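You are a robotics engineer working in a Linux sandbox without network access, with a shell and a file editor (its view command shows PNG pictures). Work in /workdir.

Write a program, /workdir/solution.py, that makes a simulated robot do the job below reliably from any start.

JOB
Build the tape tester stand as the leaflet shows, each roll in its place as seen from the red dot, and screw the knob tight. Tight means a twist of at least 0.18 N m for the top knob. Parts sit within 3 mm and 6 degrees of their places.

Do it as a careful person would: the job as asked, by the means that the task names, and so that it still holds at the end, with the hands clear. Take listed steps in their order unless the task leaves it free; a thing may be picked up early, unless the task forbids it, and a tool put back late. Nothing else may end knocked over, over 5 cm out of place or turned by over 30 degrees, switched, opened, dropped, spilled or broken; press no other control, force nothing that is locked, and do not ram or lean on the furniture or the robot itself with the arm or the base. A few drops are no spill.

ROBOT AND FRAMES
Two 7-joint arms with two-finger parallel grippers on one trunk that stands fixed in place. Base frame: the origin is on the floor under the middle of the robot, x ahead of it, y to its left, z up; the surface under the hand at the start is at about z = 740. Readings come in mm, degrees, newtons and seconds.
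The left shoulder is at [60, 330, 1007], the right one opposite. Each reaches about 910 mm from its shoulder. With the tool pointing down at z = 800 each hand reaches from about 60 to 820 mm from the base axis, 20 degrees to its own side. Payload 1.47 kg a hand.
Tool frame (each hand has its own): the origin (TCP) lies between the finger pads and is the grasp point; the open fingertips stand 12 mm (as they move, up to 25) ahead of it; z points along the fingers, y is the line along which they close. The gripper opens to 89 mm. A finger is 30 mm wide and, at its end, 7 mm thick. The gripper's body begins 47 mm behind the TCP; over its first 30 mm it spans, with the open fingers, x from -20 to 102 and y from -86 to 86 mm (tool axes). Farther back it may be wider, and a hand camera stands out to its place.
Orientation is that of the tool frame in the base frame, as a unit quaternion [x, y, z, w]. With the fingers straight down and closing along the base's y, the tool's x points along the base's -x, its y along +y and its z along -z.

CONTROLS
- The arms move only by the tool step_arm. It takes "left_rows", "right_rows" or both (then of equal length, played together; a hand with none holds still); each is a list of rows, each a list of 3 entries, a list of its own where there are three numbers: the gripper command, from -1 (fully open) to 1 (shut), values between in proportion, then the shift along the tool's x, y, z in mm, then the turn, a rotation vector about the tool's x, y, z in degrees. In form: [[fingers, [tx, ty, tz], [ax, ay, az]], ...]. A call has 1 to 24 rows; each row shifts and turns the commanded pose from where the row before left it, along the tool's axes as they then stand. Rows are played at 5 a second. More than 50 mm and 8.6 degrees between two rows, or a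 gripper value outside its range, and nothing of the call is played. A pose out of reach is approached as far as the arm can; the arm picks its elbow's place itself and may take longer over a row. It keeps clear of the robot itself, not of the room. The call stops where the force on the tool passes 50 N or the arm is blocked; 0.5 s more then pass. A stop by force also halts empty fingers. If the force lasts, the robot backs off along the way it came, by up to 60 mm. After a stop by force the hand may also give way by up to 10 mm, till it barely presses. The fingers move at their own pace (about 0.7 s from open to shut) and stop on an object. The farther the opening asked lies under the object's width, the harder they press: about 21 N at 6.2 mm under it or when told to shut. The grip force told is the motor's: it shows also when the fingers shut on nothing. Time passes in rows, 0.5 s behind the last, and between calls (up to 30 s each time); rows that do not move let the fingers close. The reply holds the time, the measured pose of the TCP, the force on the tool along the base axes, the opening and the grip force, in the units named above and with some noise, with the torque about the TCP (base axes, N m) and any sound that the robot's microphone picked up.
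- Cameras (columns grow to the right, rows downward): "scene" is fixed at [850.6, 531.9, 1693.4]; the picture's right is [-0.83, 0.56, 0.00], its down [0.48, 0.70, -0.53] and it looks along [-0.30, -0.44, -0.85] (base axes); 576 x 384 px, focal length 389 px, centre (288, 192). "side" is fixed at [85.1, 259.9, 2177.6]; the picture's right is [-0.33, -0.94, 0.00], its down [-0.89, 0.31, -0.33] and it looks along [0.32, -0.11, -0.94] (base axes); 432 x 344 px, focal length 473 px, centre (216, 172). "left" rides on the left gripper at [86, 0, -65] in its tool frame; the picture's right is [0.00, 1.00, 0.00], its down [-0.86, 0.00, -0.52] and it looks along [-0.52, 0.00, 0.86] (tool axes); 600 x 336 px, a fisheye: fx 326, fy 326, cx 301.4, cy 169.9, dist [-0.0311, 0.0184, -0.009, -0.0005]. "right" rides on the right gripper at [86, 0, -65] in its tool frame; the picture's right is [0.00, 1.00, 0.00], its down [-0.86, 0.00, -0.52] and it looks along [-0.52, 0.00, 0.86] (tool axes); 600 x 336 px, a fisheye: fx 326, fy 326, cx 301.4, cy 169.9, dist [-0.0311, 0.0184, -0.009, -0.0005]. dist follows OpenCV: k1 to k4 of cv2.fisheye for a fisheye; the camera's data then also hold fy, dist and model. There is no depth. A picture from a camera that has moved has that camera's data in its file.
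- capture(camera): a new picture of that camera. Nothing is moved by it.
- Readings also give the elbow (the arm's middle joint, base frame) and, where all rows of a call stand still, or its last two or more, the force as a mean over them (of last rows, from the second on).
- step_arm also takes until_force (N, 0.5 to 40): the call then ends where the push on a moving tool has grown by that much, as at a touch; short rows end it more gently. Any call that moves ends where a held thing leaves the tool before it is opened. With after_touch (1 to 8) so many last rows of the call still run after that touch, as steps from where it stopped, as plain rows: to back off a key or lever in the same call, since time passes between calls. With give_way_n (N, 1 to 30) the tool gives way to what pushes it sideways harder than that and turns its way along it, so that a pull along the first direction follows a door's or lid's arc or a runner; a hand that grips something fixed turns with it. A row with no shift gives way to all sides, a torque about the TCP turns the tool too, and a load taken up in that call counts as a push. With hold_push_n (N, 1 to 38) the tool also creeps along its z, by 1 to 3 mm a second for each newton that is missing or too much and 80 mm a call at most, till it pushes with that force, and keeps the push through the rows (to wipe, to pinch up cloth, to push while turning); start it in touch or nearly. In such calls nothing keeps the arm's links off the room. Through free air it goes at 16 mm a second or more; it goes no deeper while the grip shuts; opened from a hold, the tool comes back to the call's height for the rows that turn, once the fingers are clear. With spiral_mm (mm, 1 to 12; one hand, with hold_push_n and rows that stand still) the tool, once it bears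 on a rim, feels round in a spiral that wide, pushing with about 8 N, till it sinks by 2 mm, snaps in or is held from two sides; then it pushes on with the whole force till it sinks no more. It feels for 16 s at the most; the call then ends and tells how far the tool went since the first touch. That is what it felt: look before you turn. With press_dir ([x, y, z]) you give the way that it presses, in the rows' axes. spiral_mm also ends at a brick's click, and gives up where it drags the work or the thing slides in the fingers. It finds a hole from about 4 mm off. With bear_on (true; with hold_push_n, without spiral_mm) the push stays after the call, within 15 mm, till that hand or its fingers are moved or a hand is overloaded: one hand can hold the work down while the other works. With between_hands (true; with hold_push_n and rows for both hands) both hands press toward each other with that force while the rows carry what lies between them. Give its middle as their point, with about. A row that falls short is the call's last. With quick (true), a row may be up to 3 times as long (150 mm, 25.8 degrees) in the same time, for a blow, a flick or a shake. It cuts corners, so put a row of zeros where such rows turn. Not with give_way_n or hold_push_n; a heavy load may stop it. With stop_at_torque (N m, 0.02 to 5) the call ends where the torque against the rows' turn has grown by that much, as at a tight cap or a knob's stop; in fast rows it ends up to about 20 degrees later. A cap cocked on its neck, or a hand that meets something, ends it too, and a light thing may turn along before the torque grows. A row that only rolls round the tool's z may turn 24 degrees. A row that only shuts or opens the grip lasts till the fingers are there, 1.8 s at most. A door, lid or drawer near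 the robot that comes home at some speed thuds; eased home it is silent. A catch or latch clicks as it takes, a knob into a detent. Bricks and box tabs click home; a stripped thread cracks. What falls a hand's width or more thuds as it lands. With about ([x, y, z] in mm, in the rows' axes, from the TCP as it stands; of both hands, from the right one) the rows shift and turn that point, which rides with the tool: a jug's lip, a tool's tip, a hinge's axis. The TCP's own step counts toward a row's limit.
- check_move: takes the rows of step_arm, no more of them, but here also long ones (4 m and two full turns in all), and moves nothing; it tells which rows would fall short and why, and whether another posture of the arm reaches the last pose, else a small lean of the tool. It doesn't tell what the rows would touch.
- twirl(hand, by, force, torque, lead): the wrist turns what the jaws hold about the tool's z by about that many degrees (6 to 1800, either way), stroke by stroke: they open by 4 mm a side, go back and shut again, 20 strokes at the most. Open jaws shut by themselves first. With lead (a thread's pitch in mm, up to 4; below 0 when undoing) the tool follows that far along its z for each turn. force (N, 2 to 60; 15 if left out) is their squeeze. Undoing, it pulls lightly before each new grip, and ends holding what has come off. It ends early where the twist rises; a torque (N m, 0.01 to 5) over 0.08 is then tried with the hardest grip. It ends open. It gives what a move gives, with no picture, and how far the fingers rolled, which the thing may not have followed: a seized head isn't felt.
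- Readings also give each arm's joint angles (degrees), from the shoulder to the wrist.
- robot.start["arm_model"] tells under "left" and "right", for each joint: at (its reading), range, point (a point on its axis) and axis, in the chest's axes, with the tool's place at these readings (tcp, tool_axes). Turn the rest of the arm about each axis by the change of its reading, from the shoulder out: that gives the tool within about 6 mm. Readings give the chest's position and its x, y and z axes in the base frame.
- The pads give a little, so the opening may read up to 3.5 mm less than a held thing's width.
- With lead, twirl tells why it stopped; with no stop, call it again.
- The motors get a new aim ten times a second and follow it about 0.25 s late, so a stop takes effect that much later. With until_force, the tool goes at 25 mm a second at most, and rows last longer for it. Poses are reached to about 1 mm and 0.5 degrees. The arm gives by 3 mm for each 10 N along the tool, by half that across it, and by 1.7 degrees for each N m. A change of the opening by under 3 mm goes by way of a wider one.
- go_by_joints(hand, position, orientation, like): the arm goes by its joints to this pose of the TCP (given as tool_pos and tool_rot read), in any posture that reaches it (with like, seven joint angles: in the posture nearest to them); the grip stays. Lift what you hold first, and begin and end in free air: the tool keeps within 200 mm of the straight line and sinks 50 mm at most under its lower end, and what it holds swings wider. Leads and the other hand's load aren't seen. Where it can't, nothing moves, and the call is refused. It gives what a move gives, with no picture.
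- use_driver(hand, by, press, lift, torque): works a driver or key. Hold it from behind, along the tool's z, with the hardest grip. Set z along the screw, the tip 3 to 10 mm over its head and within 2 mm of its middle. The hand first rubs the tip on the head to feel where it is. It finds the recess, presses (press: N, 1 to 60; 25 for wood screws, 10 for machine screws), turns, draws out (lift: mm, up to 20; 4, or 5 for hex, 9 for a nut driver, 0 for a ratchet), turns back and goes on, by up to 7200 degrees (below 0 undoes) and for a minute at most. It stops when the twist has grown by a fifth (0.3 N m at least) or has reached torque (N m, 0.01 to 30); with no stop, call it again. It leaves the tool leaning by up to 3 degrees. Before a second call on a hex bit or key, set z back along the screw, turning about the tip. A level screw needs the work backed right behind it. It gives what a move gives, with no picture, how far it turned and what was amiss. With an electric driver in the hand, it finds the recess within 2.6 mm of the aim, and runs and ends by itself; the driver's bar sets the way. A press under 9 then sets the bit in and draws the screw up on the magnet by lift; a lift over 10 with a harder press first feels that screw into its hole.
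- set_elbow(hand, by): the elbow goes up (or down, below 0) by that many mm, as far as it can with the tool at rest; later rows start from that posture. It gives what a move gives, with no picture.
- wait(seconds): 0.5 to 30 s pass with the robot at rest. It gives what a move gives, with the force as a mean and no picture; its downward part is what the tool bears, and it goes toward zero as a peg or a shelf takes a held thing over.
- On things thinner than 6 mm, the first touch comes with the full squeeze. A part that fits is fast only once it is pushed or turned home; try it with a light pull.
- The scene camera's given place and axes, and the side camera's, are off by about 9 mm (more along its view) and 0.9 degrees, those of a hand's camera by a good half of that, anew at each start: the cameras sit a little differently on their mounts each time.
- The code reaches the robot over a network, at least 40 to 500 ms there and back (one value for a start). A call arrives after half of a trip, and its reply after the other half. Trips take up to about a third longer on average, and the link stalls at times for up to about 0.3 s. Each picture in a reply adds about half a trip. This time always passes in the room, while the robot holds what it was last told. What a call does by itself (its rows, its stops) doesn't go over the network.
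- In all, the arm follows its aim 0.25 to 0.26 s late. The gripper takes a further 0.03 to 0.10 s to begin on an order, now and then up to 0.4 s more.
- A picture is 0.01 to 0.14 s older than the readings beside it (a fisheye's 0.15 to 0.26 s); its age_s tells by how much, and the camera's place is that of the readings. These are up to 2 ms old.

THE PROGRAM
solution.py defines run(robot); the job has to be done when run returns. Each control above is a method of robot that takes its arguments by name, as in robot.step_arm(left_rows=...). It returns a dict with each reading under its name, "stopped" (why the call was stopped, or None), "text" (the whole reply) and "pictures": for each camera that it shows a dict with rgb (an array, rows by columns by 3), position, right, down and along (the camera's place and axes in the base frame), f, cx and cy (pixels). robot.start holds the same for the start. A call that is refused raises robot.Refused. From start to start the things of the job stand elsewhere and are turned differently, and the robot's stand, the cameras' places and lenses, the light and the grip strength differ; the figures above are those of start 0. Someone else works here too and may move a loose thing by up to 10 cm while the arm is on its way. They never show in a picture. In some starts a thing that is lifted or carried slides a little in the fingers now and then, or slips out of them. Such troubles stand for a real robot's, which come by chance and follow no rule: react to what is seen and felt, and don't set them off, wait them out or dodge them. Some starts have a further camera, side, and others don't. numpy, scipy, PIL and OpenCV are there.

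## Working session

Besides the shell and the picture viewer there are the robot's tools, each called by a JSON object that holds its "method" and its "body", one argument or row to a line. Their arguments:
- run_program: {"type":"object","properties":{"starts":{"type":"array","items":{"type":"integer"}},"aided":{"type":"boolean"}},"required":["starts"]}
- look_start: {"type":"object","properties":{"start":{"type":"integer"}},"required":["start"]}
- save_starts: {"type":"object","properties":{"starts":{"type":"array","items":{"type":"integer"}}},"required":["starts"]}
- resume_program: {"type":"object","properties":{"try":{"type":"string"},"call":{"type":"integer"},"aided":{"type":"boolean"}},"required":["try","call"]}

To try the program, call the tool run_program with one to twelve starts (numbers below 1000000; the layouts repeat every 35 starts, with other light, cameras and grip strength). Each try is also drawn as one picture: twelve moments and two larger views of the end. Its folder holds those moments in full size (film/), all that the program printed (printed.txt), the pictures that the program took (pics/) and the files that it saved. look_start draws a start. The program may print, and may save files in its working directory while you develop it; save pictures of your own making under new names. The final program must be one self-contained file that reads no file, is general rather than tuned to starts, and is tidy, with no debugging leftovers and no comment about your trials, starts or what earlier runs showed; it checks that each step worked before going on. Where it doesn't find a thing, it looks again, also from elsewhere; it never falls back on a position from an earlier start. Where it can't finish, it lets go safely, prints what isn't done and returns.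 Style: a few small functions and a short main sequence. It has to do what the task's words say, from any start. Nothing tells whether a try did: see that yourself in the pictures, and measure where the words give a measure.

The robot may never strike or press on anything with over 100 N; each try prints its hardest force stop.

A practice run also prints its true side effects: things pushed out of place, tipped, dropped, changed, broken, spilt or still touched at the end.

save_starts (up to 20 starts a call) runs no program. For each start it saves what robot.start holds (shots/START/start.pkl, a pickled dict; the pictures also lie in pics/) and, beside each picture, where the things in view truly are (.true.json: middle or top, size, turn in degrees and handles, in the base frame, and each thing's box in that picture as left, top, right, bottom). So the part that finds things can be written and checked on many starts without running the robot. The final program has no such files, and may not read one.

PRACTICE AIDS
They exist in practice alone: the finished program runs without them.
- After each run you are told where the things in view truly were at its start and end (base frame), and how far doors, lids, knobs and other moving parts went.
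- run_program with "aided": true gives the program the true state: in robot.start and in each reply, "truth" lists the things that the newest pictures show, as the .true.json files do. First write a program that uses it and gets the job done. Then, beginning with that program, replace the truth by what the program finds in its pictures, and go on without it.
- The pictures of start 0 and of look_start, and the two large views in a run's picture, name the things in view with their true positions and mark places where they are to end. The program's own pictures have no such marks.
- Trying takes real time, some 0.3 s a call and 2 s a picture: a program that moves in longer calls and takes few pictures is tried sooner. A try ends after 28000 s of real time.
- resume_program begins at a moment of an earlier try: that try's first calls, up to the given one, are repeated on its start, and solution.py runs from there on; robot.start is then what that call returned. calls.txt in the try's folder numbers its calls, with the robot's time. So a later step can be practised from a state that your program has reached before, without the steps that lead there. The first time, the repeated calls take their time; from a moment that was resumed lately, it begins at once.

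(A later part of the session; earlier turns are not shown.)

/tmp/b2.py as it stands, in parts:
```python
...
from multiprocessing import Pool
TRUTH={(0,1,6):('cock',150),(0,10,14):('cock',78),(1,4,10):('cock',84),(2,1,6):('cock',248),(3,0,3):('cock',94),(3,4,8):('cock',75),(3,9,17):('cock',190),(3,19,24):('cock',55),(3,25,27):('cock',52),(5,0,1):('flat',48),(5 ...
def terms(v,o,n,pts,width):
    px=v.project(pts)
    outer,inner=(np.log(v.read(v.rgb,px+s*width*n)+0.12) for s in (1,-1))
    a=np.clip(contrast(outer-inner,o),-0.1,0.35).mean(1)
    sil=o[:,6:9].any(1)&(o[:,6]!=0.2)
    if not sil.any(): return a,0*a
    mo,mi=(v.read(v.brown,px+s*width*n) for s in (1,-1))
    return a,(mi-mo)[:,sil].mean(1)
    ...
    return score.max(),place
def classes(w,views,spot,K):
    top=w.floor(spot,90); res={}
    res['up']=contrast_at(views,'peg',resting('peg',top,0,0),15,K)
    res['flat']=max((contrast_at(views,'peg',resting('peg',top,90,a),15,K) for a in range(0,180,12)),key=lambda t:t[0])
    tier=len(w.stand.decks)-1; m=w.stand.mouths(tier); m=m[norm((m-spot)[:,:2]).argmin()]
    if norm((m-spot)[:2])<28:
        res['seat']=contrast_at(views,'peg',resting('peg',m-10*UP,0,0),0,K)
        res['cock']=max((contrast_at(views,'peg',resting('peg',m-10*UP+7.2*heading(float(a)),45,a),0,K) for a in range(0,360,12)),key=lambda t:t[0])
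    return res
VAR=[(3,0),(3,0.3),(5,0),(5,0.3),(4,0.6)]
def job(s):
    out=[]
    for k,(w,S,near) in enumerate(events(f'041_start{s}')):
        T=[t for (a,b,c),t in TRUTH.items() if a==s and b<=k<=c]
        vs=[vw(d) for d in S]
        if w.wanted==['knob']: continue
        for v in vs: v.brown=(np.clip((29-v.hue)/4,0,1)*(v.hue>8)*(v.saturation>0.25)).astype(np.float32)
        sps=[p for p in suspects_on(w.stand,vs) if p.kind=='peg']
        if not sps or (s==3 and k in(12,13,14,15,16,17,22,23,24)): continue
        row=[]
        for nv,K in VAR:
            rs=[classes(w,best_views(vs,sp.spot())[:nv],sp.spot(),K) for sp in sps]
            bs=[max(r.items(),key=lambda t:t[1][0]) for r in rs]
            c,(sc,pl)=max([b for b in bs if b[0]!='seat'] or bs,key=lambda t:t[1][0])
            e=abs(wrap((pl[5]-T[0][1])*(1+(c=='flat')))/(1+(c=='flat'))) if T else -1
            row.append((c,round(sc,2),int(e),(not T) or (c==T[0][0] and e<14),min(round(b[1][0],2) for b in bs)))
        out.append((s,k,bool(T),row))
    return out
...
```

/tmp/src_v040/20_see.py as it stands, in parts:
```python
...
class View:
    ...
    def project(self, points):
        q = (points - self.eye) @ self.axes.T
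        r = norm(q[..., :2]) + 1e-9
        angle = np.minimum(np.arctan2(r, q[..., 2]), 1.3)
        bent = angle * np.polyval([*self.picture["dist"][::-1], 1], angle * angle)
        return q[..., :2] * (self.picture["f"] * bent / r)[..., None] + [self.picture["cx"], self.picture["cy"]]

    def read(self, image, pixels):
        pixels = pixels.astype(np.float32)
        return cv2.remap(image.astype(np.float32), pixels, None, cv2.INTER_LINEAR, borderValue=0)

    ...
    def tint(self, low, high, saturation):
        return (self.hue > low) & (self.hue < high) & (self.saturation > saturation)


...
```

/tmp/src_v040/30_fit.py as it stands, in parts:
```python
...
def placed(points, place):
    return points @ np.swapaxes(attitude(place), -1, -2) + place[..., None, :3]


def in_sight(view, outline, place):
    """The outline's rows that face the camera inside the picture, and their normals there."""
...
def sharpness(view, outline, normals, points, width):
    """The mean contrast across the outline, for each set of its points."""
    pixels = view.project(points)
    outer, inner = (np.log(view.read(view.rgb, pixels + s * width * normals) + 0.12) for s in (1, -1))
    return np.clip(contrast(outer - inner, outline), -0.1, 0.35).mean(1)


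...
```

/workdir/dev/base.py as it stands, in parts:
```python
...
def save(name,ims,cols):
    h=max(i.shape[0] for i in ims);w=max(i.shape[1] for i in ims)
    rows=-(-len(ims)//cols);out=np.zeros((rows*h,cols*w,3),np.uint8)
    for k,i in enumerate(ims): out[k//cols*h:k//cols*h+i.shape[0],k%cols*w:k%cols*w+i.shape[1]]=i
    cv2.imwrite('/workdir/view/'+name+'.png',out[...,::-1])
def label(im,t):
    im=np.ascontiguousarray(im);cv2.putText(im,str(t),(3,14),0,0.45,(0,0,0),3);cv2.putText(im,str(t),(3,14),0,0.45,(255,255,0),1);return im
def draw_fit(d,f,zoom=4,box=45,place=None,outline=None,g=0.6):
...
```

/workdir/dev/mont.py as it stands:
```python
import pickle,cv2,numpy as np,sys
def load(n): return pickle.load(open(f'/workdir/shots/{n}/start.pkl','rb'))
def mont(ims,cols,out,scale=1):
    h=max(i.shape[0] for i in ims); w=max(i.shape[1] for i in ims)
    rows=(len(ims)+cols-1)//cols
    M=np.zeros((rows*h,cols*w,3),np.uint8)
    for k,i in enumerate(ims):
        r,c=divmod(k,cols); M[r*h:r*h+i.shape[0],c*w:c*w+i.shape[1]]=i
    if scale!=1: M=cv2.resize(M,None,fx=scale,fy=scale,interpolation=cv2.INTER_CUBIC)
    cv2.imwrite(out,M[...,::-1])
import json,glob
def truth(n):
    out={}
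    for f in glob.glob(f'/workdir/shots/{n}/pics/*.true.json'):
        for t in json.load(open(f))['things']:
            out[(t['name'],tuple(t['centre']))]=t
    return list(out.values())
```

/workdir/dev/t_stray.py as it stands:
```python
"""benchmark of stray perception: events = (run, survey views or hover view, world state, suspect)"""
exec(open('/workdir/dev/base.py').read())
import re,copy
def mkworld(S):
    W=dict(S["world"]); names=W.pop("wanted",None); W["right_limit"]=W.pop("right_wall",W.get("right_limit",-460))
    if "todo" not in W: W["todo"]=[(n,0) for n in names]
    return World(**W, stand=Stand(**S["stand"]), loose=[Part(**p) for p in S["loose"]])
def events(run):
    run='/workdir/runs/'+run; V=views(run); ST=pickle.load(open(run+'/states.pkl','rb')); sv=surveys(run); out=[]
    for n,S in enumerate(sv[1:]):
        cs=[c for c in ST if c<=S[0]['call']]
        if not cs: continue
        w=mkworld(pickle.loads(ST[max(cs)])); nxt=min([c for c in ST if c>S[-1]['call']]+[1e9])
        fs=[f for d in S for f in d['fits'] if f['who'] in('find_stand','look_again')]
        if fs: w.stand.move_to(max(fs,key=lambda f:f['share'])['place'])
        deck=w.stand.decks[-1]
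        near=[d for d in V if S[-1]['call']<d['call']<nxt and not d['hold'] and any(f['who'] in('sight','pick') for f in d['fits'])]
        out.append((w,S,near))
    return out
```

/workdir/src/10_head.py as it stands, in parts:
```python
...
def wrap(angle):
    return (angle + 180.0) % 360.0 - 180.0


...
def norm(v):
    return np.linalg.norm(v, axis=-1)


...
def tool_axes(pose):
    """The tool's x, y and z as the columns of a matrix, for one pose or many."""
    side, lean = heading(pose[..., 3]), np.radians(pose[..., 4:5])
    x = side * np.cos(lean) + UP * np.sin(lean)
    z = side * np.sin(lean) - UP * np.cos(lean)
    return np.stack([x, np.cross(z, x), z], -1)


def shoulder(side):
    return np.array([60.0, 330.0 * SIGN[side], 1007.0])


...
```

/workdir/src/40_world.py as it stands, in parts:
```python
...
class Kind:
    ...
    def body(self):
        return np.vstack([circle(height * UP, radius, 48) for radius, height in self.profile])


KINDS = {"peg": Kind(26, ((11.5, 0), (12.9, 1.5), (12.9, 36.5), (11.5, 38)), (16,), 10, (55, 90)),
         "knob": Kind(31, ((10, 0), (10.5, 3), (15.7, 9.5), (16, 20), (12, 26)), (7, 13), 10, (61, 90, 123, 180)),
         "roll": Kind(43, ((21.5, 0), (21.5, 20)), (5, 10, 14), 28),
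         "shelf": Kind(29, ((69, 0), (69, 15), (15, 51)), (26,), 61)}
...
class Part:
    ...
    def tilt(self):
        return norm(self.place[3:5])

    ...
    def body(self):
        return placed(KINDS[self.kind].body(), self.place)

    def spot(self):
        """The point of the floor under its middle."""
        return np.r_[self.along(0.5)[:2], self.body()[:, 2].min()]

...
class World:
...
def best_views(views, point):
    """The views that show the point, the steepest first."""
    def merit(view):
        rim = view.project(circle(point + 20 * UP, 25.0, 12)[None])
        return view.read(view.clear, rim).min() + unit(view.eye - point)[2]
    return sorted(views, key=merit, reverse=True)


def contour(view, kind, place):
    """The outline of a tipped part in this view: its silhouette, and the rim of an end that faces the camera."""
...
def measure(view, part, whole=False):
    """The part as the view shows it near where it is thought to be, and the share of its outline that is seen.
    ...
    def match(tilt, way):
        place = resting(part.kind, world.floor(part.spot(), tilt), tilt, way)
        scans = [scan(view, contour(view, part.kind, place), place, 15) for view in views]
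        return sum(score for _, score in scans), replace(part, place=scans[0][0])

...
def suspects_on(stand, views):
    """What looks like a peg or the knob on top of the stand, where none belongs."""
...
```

View /workdir/view/a.png

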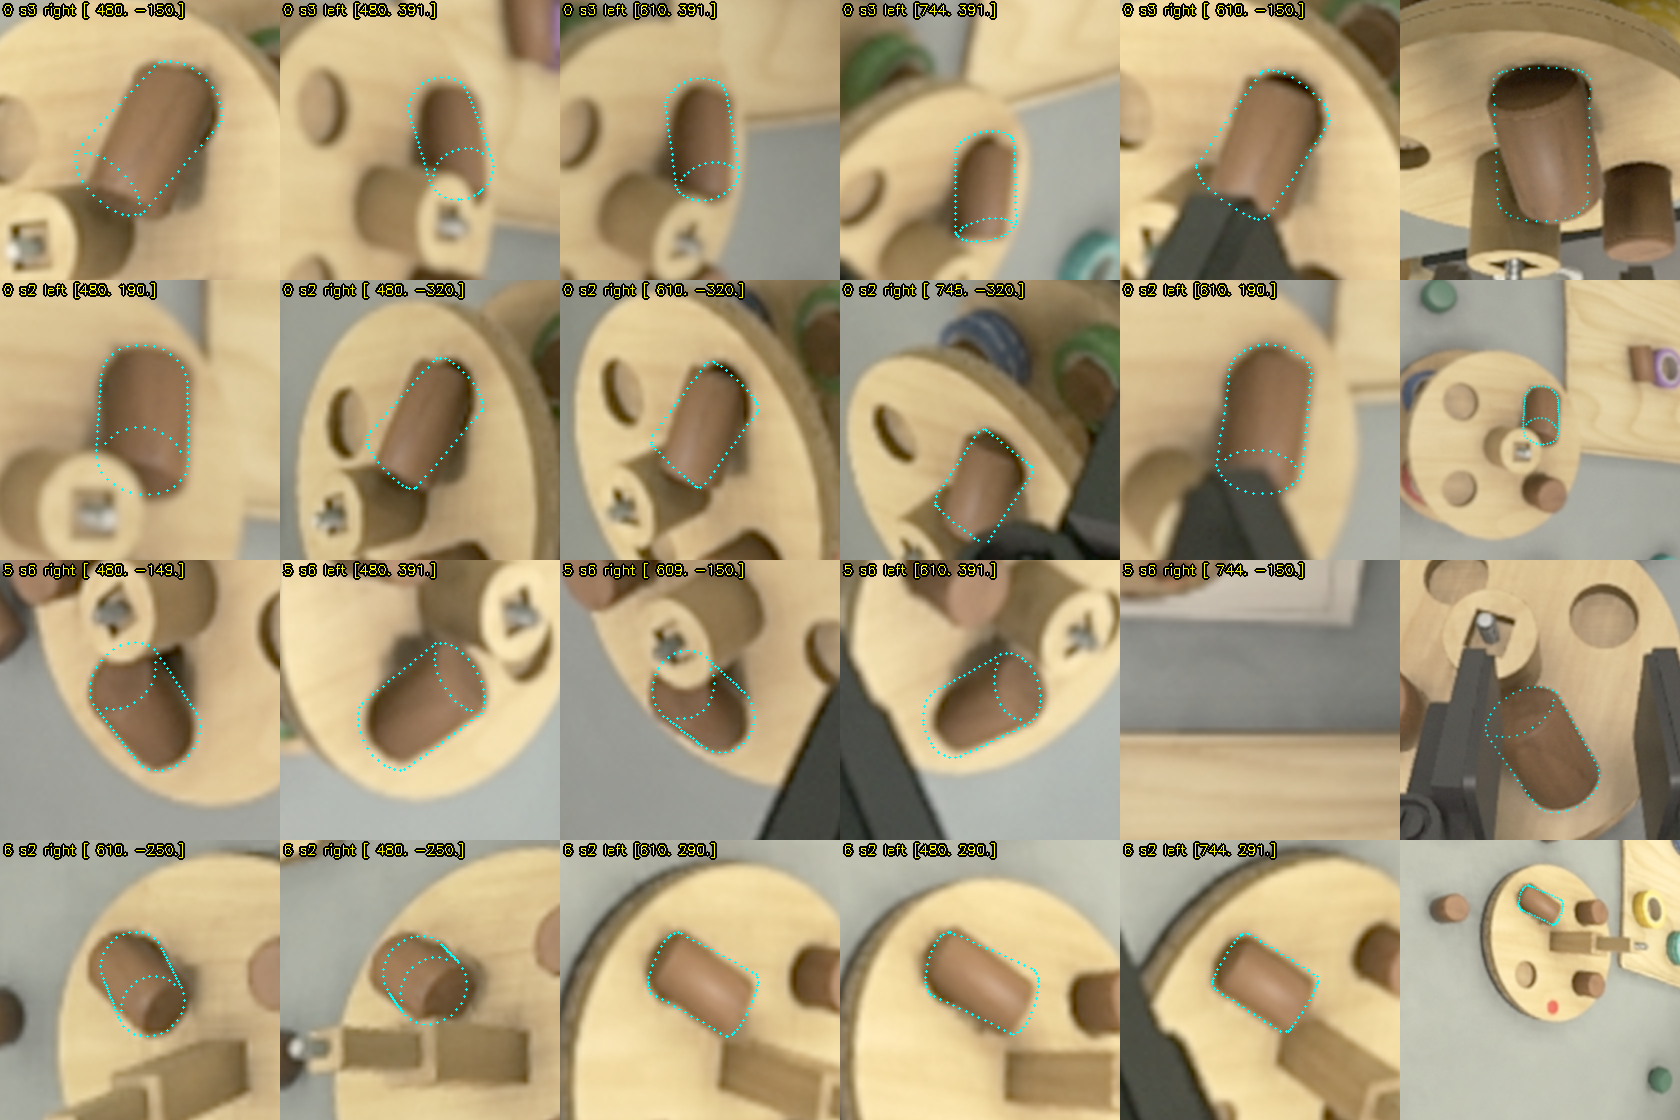

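```bash
cd /workdir && python - <<'E'
s=open('/tmp/b2.py').read()
s=s.replace("(0,1,6):('cock',150)","(0,1,6):('cock',166)").replace("(3,4,8):('cock',75)","(3,4,8):('cock',73)").replace("(3,9,17):('cock',190)","(3,9,17):('cock',187)")
a=s.index("def terms"); b=s.index("def classes")
s=s[:a]+'''def filling(v,place):
    b=placed(KINDS['peg'].body(),place); return v.read(v.brown,v.project(0.7*b+0.3*b.mean(0))[None]).mean()
def contrast_at(views,kind,place,span,K):
    seen=[(v,*in_sight(v,contour(v,kind,place),place)) for v in views]; seen=[s for s in seen if len(s[1])>=12]
    for step,count,width in ((3.0,span//3,3.0),(1.0,2,1.5)):
        steps=step*np.arange(-count,count+1); shifts=np.stack(np.meshgrid(steps,steps,[0.]),-1).reshape(-1,1,3)
        score=sum(sharpness(v,o,n,placed(o[:,:3],place)+shifts,width*326/norm(v.eye-place[:3])) for v,o,n in seen)/len(views)+np.zeros(len(shifts))
        place=place+np.r_[shifts[score.argmax(),0],0,0,0]
    return score.max()*np.mean([filling(v,place) for v in views])**K,place
'''+s[b:]
s=s.replace("v.brown=(np.clip((29-v.hue)/4,0,1)*(v.hue>8)*(v.saturation>0.25)).astype(np.float32)","v.brown=v.tint(10,28,0.25).astype(np.float32)").replace("VAR=[(3,0),(3,0.3),(5,0),(5,0.3),(4,0.6)]","VAR=[(3,1),(3,2),(4,1),(4,2)]")
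open('/tmp/b4.py','w').write(s)
E
time python /tmp/b4.py
```

```text
(3, 1) wrong [(0, 1, 'cock', 22), (0, 2, 'cock', 14), (0, 3, 'cock', 70), (0, 4, 'cock', 22), (0, 5, 'cock', 14), (0, 6, 'cock', 70), (5, 9, 'cock', 33), (1, 5, 'flat', 12), (1, 8, 'flat', 12)] min real 0.1
(3, 2) wrong [(0, 1, 'cock', 22), (0, 2, 'cock', 14), (0, 3, 'cock', 70), (0, 4, 'cock', 22), (0, 5, 'cock', 14), (0, 6, 'cock', 58), (5, 0, 'cock', 180), (1, 5, 'flat', 12), (1, 8, 'flat', 12), (7, 6, 'cock', 30)] min real 0.06
(4, 1) wrong [(3, 11, 'cock', 17), (0, 2, 'cock', 14), (0, 3, 'cock', 58), (0, 6, 'cock', 58), (1, 5, 'flat', 12), (1, 8, 'flat', 12), (6, 2, 'cock', 180)] min real 0.06
(4, 2) wrong [(3, 11, 'cock', 17), (0, 2, 'cock', 14), (0, 3, 'cock', 58), (0, 6, 'cock', 58), (1, 5, 'flat', 12), (1, 8, 'flat', 12), (6, 2, 'cock', 180)] min real 0.02
3 1 [('cock', 0.2, 0.06), ('cock', 0.17, 0.03), ('cock', 0.23, 0.04), ('cock', 0.2, 0.01)]
3 4 [('cock', 0.21, 0.04), ('cock', 0.16, 0.02), ('cock', 0.23, 0.03), ('cock', 0.18, 0.01)]
3 7 [('cock', 0.19, 0.04), ('cock', 0.15, 0.01), ('cock', 0.21, 0.02), ('cock', 0.18, 0.01)]
3 10 [('cock', 0.29, 0.04), ('cock', 0.29, 0.01), ('cock', 0.26, 0.03), ('cock', 0.25, 0.01)]
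3 18 [('up', 0.29, 0.29), ('up', 0.27, 0.27), ('up', 0.2, 0.2), ('up', 0.15, 0.15)]
3 20 [('cock', 0.22, 0.03), ('cock', 0.21, 0.01), ('cock', 0.21, 0.03), ('cock', 0.19, 0.01)]
3 26 [('cock', 0.24, 0.06), ('cock', 0.23, 0.03), ('cock', 0.25, 0.03), ('cock', 0.23, 0.01)]
5 1 [('flat', 0.2, 0.03), ('flat', 0.17, 0.01), ('flat', 0.18, 0.02), ('flat', 0.14, 0.01)]
1 1 [('up', 0.03, 0.03), ('seat', 0.02, 0.01), ('seat', 0.03, 0.02), ('seat', 0.01, 0.0)]
1 3 [('up', 0.29, 0.29), ('up', 0.27, 0.27), ('up', 0.17, 0.17), ('up', 0.12, 0.12)]
4 0 [('flat', 0.23, 0.23), ('flat', 0.22, 0.22), ('flat', 0.21, 0.21), ('flat', 0.21, 0.21)]
4 4 [('cock', 0.23, 0.23), ('cock', 0.22, 0.22), ('cock', 0.21, 0.21), ('cock', 0.2, 0.2)]
4 8 [('cock', 0.04, 0.04), ('cock', 0.01, 0.01), ('cock', 0.02, 0.02), ('cock', 0.01, 0.01)]
4 11 [('cock', 0.04, 0.04), ('cock', 0.01, 0.01), ('cock', 0.02, 0.02), ('cock', 0.0, 0.0)]
4 14 [('cock', 0.04, 0.04), ('cock', 0.01, 0.01), ('cock', 0.02, 0.02), ('cock', 0.01, 0.01)]
6 0 [('flat', 0.25, 0.25), ('cock', 0.23, 0.23), ('cock', 0.22, 0.22), ('cock', 0.22, 0.22)]
6 1 [('cock', 0.23, 0.23), ('cock', 0.23, 0.23), ('cock', 0.22, 0.22), ('cock', 0.22, 0.22)]
8 1 [('seat', 0.17, 0.17), ('seat', 0.14, 0.14), ('seat', 0.12, 0.12), ('seat', 0.07, 0.07)]
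8 2 [('flat', 0.11, 0.07), ('flat', 0.07, 0.03), ('flat', 0.09, 0.04), ('flat', 0.05, 0.02)]
8 3 [('seat', 0.17, 0.17), ('seat', 0.13, 0.13), ('seat', 0.11, 0.11), ('flat', 0.07, 0.07)]
8 4 [('seat', 0.17, 0.17), ('seat', 0.14, 0.14), ('seat', 0.12, 0.12), ('seat', 0.07, 0.07)]
8 5 [('flat', 0.12, 0.07), ('flat', 0.08, 0.04), ('flat', 0.1, 0.04), ('flat', 0.06, 0.02)]
8 6 [('seat', 0.17, 0.17), ('seat', 0.14, 0.14), ('seat', 0.12, 0.12), ('flat', 0.07, 0.07)]
8 7 [('seat', 0.17, 0.17), ('seat', 0.14, 0.14), ('seat', 0.12, 0.12), ('seat', 0.08, 0.08)]
8 8 [('flat', 0.12, 0.07), ('flat', 0.08, 0.03), ('flat', 0.1, 0.04), ('flat', 0.05, 0.02)]
9 1 [('flat', 0.21, 0.02), ('flat', 0.17, 0.01), ('flat', 0.16, 0.02), ('flat', 0.11, 0.0)]
9 2 [('cock', 0.06, 0.06), ('flat', 0.03, 0.03), ('cock', 0.07, 0.07), ('cock', 0.04, 0.04)]
9 4 [('cock', 0.13, 0.13), ('cock', 0.09, 0.09), ('cock', 0.14, 0.14), ('cock', 0.1, 0.1)]
9 6 [('cock', 0.1, 0.1), ('cock', 0.06, 0.06), ('cock', 0.06, 0.06), ('cock', 0.02, 0.02)]
9 7 [('cock', 0.13, 0.13), ('cock', 0.09, 0.09), ('cock', 0.13, 0.13), ('cock', 0.09, 0.09)]
9 9 [('cock', 0.1, 0.1), ('cock', 0.06, 0.06), ('cock', 0.06, 0.06), ('cock', 0.02, 0.02)]
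9 10 [('cock', 0.14, 0.14), ('cock', 0.1, 0.1), ('cock', 0.13, 0.13), ('cock', 0.09, 0.09)]
9 12 [('cock', 0.11, 0.11), ('cock', 0.06, 0.06), ('cock', 0.06, 0.06), ('cock', 0.03, 0.03)]
11 2 [('up', 0.15, 0.15), ('up', 0.09, 0.09), ('up', 0.11, 0.11), ('up', 0.05, 0.05)]
real	2m53.128s
user	5m29.151s
sys	0m1.573s
```

```bash
cd /workdir && python - <<'E'
s=open('/tmp/b4.py').read()
a=s.index("VAR=")
s=s[:a]+'''def job(s):
    out=[]; ims=[]
    for k,(w,S,near) in enumerate(events(f'041_start{s}')):
        T=[t for (a,b,c),t in TRUTH.items() if a==s and b<=k<=c]
        if not T or (s==3 and k in(12,13,14,15,16,17,22,23,24)): continue
        vs=[vw(d) for d in S]
        for v in vs: v.brown=v.tint(10,28,0.25).astype(np.float32)
        sps=[p for p in suspects_on(w.stand,vs) if p.kind=='peg']
        bs=[max(classes(w,best_views(vs,sp.spot())[:3],sp.spot(),0).items(),key=lambda t:t[1][0]) for sp in sps]
        c,(sc,pl)=max([b for b in bs if b[0]!='seat'] or bs,key=lambda t:t[1][0]); spot=Part('peg',pl,'peg').spot()
        for d in near[:2]:
            if norm(d['pose'][:2]-spot[:2])>30: continue
            v=vw(d); v.brown=v.tint(10,28,0.25).astype(np.float32); row=[]
            for views_,K in (([v],0),([v],1),([v,v]+best_views(vs,spot)[:3],0)):
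                c,(sc,pl)=max(classes(w,views_,spot,K).items(),key=lambda t:t[1][0])
                e=abs(wrap((pl[5]-T[0][1])*(1+(c=='flat')))/(1+(c=='flat')))
                row.append((c,round(float(sc),2),int(e),c==T[0][0] and e<14))
                if K==0 and len(views_)==1:
                    p,q=measure(v,Part('peg',pl,'peg'))
                    ims.append(label(cv2.resize(draw_fit(d,None,2,75,p.place,contour(v,'peg',pl)),(200,200),interpolation=cv2.INTER_AREA),f"{s} s{k} {c} {sc:.2f} q{q:.2f} t{p.tilt():.0f}"))
            out.append((s,k,round(d['pose'][2]-spot[2]),row))
    return out,ims
with Pool(2) as P: RR=P.map(job,[3,0,5,1,2,4,6,7,8,9,10,11],chunksize=1)
R=sum((r[0] for r in RR),[]); save('a',sum((r[1] for r in RR),[]),9); print(len(R))
for i in range(3): print(i,'wrong',[(s,k,h,r[i][:3]) for s,k,h,r in R if not r[i][3]],'min real',sorted(r[i][1] for s,k,t,r in R)[:6])
'''
open('/tmp/b5.py','w').write(s)
E
time python /tmp/b5.py
```

```text
75
0 wrong [(3, 2, 91, ('up', 0.19, 94)), (3, 2, 90, ('up', 0.3, 94)), (3, 5, 88, ('flat', 0.27, 13)), (3, 8, 90, ('up', 0.17, 73)), (3, 19, 92, ('flat', 0.24, 5)), (3, 21, 92, ('flat', 0.27, 5)), (3, 27, 92, ('flat', 0.24, 8)), (3, 27, 85, ('seat', 0.27, 52)), (0, 1, 86, ('cock', 0.25, 170)), (0, 3, 88, ('cock', 0.25, 158)), (0, 6, 46, ('cock', 0.23, 158)), (0, 10, 90, ('flat', 0.3, 6)), (0, 10, 89, ('flat', 0.3, 6)), (0, 11, 90, ('flat', 0.3, 6)), (0, 12, 90, ('flat', 0.3, 6)), (0, 13, 91, ('flat', 0.3, 6)), (0, 13, 93, ('up', 0.22, 78)), (0, 14, 89, ('flat', 0.29, 6)), (0, 14, 90, ('flat', 0.29, 6)), (5, 4, 91, ('up', 0.26, 15)), (5, 6, 86, ('seat', 0.29, 15)), (5, 8, 92, ('seat', 0.23, 15)), (1, 4, 89, ('flat', 0.28, 0)), (1, 6, 90, ('flat', 0.28, 0)), (1, 8, 92, ('flat', 0.31, 0)), (1, 10, 92, ('flat', 0.3,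 0)), (1, 10, 90, ('flat', 0.29, 0)), (2, 1, 91, ('flat', 0.3, 4)), (2, 2, 92, ('flat', 0.27, 4)), (2, 4, 92, ('flat', 0.3, 4)), (2, 4, 91, ('flat', 0.28, 4)), (2, 6, 92, ('flat', 0.29, 4)), (2, 6, 92, ('up', 0.26, 112)), (4, 5, 89, ('flat', 0.28, 12)), (6, 3, 82, ('cock', 0.26, 168)), (7, 0, 88, ('cock', 0.27, 162)), (7, 2, 90, ('cock', 0.27, 162)), (7, 4, 92, ('flat', 0.24, 6)), (7, 6, 92, ('flat', 0.24, 6)), (9, 1, 83, ('cock', 0.27, 0)), (9, 5, 88, ('flat', 0.3, 1)), (9, 10, 92, ('seat', 0.22, 85))] min real [0.15, 0.17, 0.18, 0.19, 0.21, 0.22]
1 wrong [(3, 2, 91, ('up', 0.19, 94)), (3, 2, 90, ('up', 0.3, 94)), (3, 5, 88, ('flat', 0.26, 13)), (3, 19, 92, ('flat', 0.24, 5)), (3, 21, 92, ('flat', 0.27, 5)), (3, 27, 92, ('flat', 0.21, 8)), (3, 27, 85, ('seat', 0.27, 52)), (0, 1, 86, ('cock', 0.23, 170)), (0, 3, 89, ('cock', 0.23, 158)), (0, 3, 88, ('cock', 0.19, 158)), (0, 4, 85, ('cock', 0.23, 170)), (0, 10, 90, ('flat', 0.3, 6)), (0, 10, 89, ('flat', 0.3, 6)), (0, 11, 90, ('flat', 0.3, 6)), (0, 12, 90, ('flat', 0.3, 6)), (0, 13, 91, ('flat', 0.3, 6)), (0, 14, 89, ('flat', 0.29, 6)), (0, 14, 90, ('flat', 0.29, 6)), (5, 4, 91, ('up', 0.26, 15)), (5, 6, 86, ('seat', 0.29, 15)), (5, 8, 92, ('seat', 0.23, 15)), (1, 4, 89, ('flat', 0.28, 0)), (1, 6, 90, ('flat', 0.28, 0)), (1, 8, 92, ('flat', 0.31, 0)), (1, 10, 92, ('flat', 0.3, 0)), (1, 10, 90, ('flat', 0.29, 0)), (2, 1, 91, ('flat', 0.3, 4)), (2, 2, 92, ('flat', 0.27, 4)), (2, 4, 92, ('flat', 0.3, 4)), (2, 4, 91, ('flat', 0.28, 4)), (2, 6, 92, ('flat', 0.29, 4)), (2, 6, 92, ('up', 0.26, 112)), (4, 5, 89, ('flat', 0.28, 12)), (7, 0, 88, ('flat', 0.25, 6)), (7, 2, 90, ('cock', 0.26, 162)), (7, 4, 92, ('flat', 0.24, 6)), (7, 6, 92, ('flat', 0.24, 6)), (9, 5, 88, ('flat', 0.3, 1)), (9, 10, 92, ('seat', 0.22, 85))] min real [0.15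, 0.15, 0.17, 0.18, 0.18, 0.19]
2 wrong [(0, 1, 86, ('cock', 0.2, 22)), (0, 10, 89, ('flat', 0.23, 6)), (0, 12, 90, ('flat', 0.27, 6)), (0, 13, 93, ('flat', 0.19, 6)), (2, 1, 91, ('flat', 0.24, 4)), (6, 3, 82, ('cock', 0.23, 168))] min real [0.17, 0.18, 0.19, 0.19, 0.19, 0.19]
real	1m23.902s
user	2m41.184s
sys	0m1.877s
```

View /workdir/view/a.png

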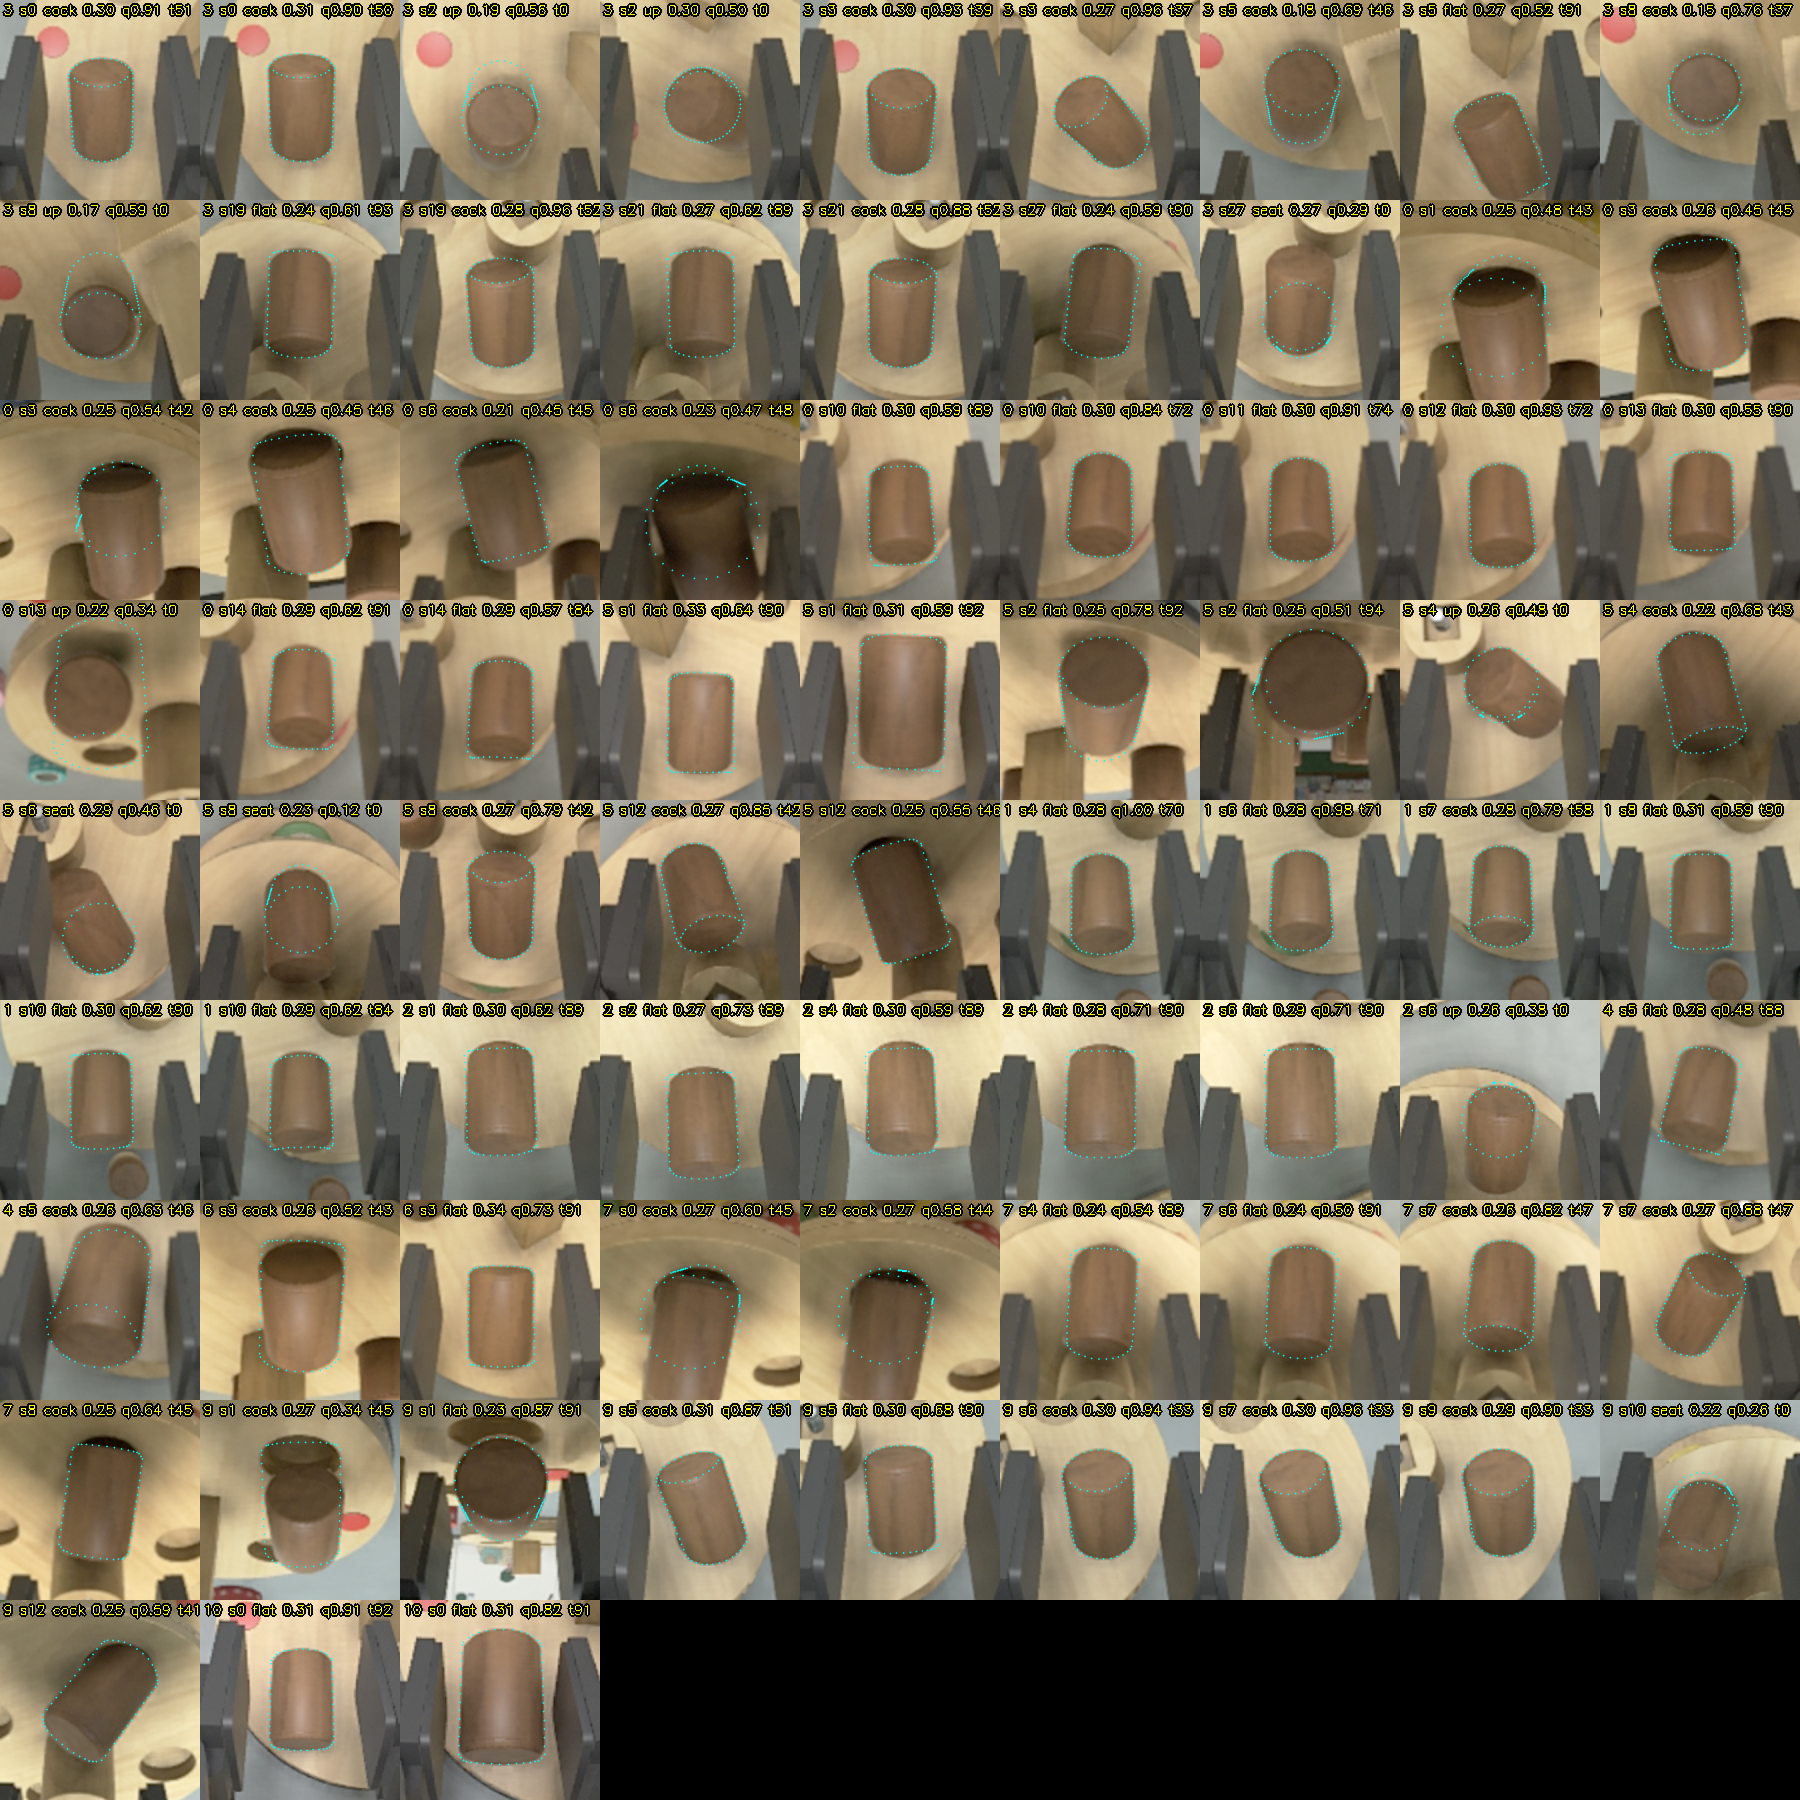

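```bash
cd /workdir && grep -n -i -B3 -A6 "other arm" runs/041_start11/log.txt | cut -c1-330 | head -40; grep -l -i "other arm" runs/0[34]*/log.txt; grep -c "fell short" runs/0[34]*/log.txt | grep -v ":0"; cat > /tmp/far.py <<'E'
exec(open('/workdir/dev/base.py').read())
import re
R=[]
for f in sorted(glob.glob('/workdir/runs/0[34]*/log.txt')):
    for l in open(f):
        m=re.match(r'#\d+ \S+ ([lr]) (\w+) .*? at \[([^\]]*)\] e \[([^\]]*)\]',l)
        if not m: continue
        side={'l':'left','r':'right'}[m[1]]; p=np.array(m[3].split(),float); e=np.array(m[4].split(),float)
        fl=p[:3]-247*tool_axes(p)[:,2]; o=shoulder('left' if side=='right' else 'right')
        R.append((round(norm((fl-o)[:2])),round(norm(fl-o)),f[14:-8],side,p.round().tolist(),round(norm(e)),'other arm' in l))
R.sort(); seen=set()
for r in R:
    k=(r[2],r[0]//15,r[5]>8)
    if k in seen: continue
    seen.add(k); print(r)
    if len(seen)>30: break
print([r for r in R if r[5]>10 and r[4][2]>0][:0])
E
python /tmp/far.py
```

```text
637-TROUBLE go_by_joints was refused: it found no way there; nothing moved
638-#543 971.4 r go_b  at [347.2 151.8 985.6  -4.2  24.9] e [0. 0. 0.] w 25.4/27.9 F [-0.6, -0.2, -0.6]  
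639-#544 973.9 r step  at [376.6 183.  985.7  -9.9  54.1] e [-1.2 -0.9  0.7] w 25.4/28.0 F [0.2, 0.0, -0.1]  
640:#545 974.7 r step {'until_force': 4} at [376.4 183.4 983.4  -9.9  54. ] e [ -1.4  -0.5 180.1] w 25.4/28.2 F [-0.1, -0.9, -0.4]  ['right hand out of reach, approached as far as the arm can: row 1 (row 1: the arm would meet the other arm; short by 6.0 mm and 0.0 degrees)']
641-TROUBLE the arm fell short
642-STEP peg 2 round 1 call 545
643-TROUBLE go_by_joints was refused: it found no way there; nothing moved
644:#546 974.7 r go_b  at [376.4 183.4 983.4  -9.9  54. ] e [0. 0. 0.] w 25.4/28.2 F [-0.1, -0.9, -0.4]  ['right hand out of reach, approached as far as the arm can: row 1 (row 1: the arm would meet the other arm; short by 6.0 mm and 0.0 degrees)']
645-#547 975.6 r step  at [376.4 183.4 983.6  -9.9  54. ] e [-1.4 -0.5 -1.4] w 25.4/27.5 F [-0.9, 0.6, 0.3]  
646:#548 976.5 r step {'until_force': 4} at [376.4 183.4 983.6  -9.9  54. ] e [ -1.4  -0.5 180.3] w 25.4/27.7 F [0.4, 0.3, 0.1]  ['right hand out of reach, approached as far as the arm can: row 1 (row 1: the arm would meet the other arm; short by 8.0 mm and 0.0 degrees)']
647-TROUBLE the arm fell short
648-STEP peg 2 round 2 call 548
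649-TROUBLE go_by_joints was refused: it found no way there; nothing moved
650:#549 976.5 r go_b  at [376.4 183.4 983.6  -9.9  54. ] e [0. 0. 0.] w 25.4/27.7 F [0.4, 0.3, 0.1]  ['right hand out of reach, approached as far as the arm can: row 1 (row 1: the arm would meet the other arm; short by 8.0 mm and 0.0 degrees)']
651-#550 977.4 r step  at [376.4 183.4 983.6  -9.9  54. ] e [-1.4 -0.5 -1.4] w 25.4/27.5 F [-0.3, 0.2, -0.8]  
652:#551 978.3 r step {'until_force': 4} at [376.4 183.4 983.6  -9.9  54. ] e [ -1.4  -0.5 180.3] w 25.4/27.6 F [0.1, -0.9, 0.2]  ['right hand out of reach, approached as far as the arm can: row 1 (row 1: the arm would meet the other arm; short by 8.0 mm and 0.0 degrees)']
653-TROUBLE the arm fell short
654-STEP peg 2 round 3 call 551
655-TROUBLE go_by_joints was refused: it found no way there; nothing moved
656:#552 978.3 r go_b  at [376.4 183.4 983.6  -9.9  54. ] e [0. 0. 0.] w 25.4/27.6 F [0.1, -0.9, 0.2]  ['right hand out of reach, approached as far as the arm can: row 1 (row 1: the arm would meet the other arm; short by 8.0 mm and 0.0 degrees)']
657-#553 979.2 r step  at [376.4 183.4 983.6  -9.9  54. ] e [-1.4 -0.5 -1.4] w 25.4/27.8 F [0.4, 0.1, -0.3]  
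658:#554 980.0 r step {'until_force': 4} at [376.4 183.4 983.6  -9.9  54. ] e [ -1.4  -0.5 180.3] w 25.4/27.7 F [0.7, 0.8, 0.4]  ['right hand out of reach, approached as far as the arm can: row 1 (row 1: the arm would meet the other arm; short by 8.0 mm and 0.0 degrees)']
659-TROUBLE the arm fell short
660-STEP peg 2 round 4 call 554
661-TROUBLE go_by_joints was refused: it found no way there; nothing moved
662:#555 980.0 r go_b  at [376.4 183.4 983.6  -9.9  54. ] e [0. 0. 0.] w 25.4/27.7 F [0.7, 0.8, 0.4]  ['right hand out of reach, approached as far as the arm can: row 1 (row 1: the arm would meet the other arm; short by 8.0 mm and 0.0 degrees)']
663-#556 981.0 r step  at [376.4 183.4 983.6  -9.9  54. ] e [-1.4 -0.5 -1.4] w 25.4/27.5 F [-0.9, -0.1, -0.8]  
664:#557 981.8 r step {'until_force': 4} at [376.4 183.4 983.6  -9.9  54. ] e [ -1.4  -0.5 180.3] w 25.4/27.5 F [0.6, 0.7, 0.8]  ['right hand out of reach, approached as far as the arm can: row 1 (row 1: the arm would meet the other arm; short by 8.0 mm and 0.0 degrees)']
665-TROUBLE the arm fell short
666-STEP peg 2 round 5 call 557
667-TROUBLE go_by_joints was refused: it found no way there; nothing moved
668:#558 981.8 r go_b  at [376.4 183.4 983.6  -9.9  54. ] e [0. 0. 0.] w 25.4/27.5 F [0.6, 0.7, 0.8]  ['right hand out of reach, approached as far as the arm can: row 1 (row 1: the arm would meet the other arm; short by 8.0 mm and 0.0 degrees)']
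669-#559 982.8 r step  at [376.4 183.4 983.6  -9.9  54. ] e [-1.4 -0.5 -1.4] w 25.4/28.2 F [0.1, -0.7, -0.4]  
670:#560 983.6 r step {'until_force': 4} at [376.4 183.4 983.6  -9.9  54. ] e [ -1.4  -0.5 180.3] w 25.4/27.7 F [-1.3, -0.1, -1.1]  ['right hand out of reach, approached as far as the arm can: row 1 (row 1: the arm would meet the other arm; short by 8.0 mm and 0.0 degrees)']
671-TROUBLE the arm fell short
672-STEP peg 2 round 6 call 560
673-TROUBLE go_by_joints was refused: it found no way there; nothing moved
674:#561 983.6 r go_b  at [376.4 183.4 983.6  -9.9  54. ] e [0. 0. 0.] w 25.4/27.7 F [-1.3, -0.1, -1.1]  ['right hand out of reach, approached as far as the arm can: row 1 (row 1: the arm would meet the other arm; short by 8.0 mm and 0.0 degrees)']
675-#562 984.6 r step  at [376.4 183.4 983.6  -9.9  54. ] e [-1.4 -0.5 -1.4] w 25.4/28.4 F [-0.4, -0.2, -0.3]  
676:#563 985.4 r step {'until_force': 4} at [376.4 183.4 983.6  -9.9  54. ] e [ -1.4  -0.5 180.3] w 25.4/27.6 F [0.4, -0.2, -1.1]  ['right hand out of reach, approached as far as the arm can: row 1 (row 1: the arm would meet the other arm; short by 8.0 mm and 0.0 degrees)']
runs/041_start11/log.txt
runs/041_start11/log.txt:11
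(164, 204, '041_start11', 'right', [376.0, 183.0, 983.0, -10.0, 54.0], 0, True)
(164, 204, '041_start11', 'right', [376.0, 183.0, 983.0, -10.0, 54.0], 180, True)
(205, 218, '041_start9', 'right', [368.0, 76.0, 798.0, -25.0, 57.0], 1, False)
(207, 213, '041_start0', 'right', [397.0, 181.0, 802.0, 0.0, 51.0], 1, False)
(207, 223, '041_start0', 'right', [397.0, 180.0, 770.0, 0.0, 51.0], 10, False)
(209, 277, '041_start1', 'right', [386.0, 225.0, 984.0, 150.0, -34.0], 1, False)
(210, 239, '041_start9', 'right', [373.0, 74.0, 985.0, -25.0, 57.0], 0, False)
(216, 281, '030_start43', 'right', [342.0, 142.0, 984.0, -10.0, 35.0], 0, False)
(221, 222, '041_start1', 'right', [401.0, 250.0, 781.0, 150.0, -34.0], 1, False)
(222, 223, '041_start1', 'right', [402.0, 251.0, 781.0, 150.0, -34.0], 12, False)
(226, 226, '030_start43', 'right', [353.0, 249.0, 785.0, 20.0, 25.0], 1, False)
(231, 239, '030_start39', 'right', [356.0, 84.0, 807.0, -10.0, 55.0], 1, False)
(231, 249, '030_start39', 'right', [357.0, 84.0, 773.0, -10.0, 55.0], 14, False)
(234, 234, '034_start46', 'right', [362.0, 320.0, 786.0, 40.0, 25.0], 1, False)
(236, 242, '041_start10', 'left', [386.0, -82.0, 818.0, 13.0, 57.0], 2, False)
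(237, 262, '041_start5', 'right', [447.0, 130.0, 984.0, -15.0, 57.0], 1, False)
(243, 245, '030_start43', 'right', [400.0, 167.0, 831.0, -10.0, 35.0], 1, False)
(245, 292, '034_start50', 'right', [360.0, 136.0, 985.0, -70.0, 43.0], 0, False)
(249, 255, '041_start10', 'right', [406.0, 122.0, 775.0, -10.0, 45.0], 1, False)
(249, 267, '039_start58', 'right', [400.0, 280.0, 775.0, 38.0, 57.0], 2, False)
(250, 256, '041_start10', 'right', [407.0, 122.0, 775.0, -10.0, 45.0], 11, False)
(251, 322, '041_start11', 'right', [347.0, 152.0, 986.0, -4.0, 25.0], 0, False)
(253, 311, '041_start0', 'right', [396.0, 163.0, 984.0, 129.0, -35.0], 0, False)
(257, 315, '041_start0', 'right', [399.0, 162.0, 986.0, 129.0, -35.0], 1, False)
(260, 317, '030_start36', 'right', [318.0, 26.0, 985.0, -39.0, 35.0], 0, False)
(261, 317, '041_start1', 'right', [318.0, 26.0, 985.0, -39.0, 35.0], 0, False)
(266, 289, '041_start5', 'right', [459.0, 128.0, 984.0, -48.0, 57.0], 1, False)
(269, 334, '041_start9', 'right', [386.0, 131.0, 985.0, -30.0, 27.0], 0, False)
(269, 337, '034_start44', 'right', [367.0, 125.0, 985.0, -20.0, 25.0], 0, False)
(270, 270, '041_start0', 'right', [416.0, 187.0, 821.0, 129.0, -35.0], 1, False)
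(270, 337, '034_start44', 'right', [367.0, 125.0, 985.0, -20.0, 25.0], 1, False)
[]
```

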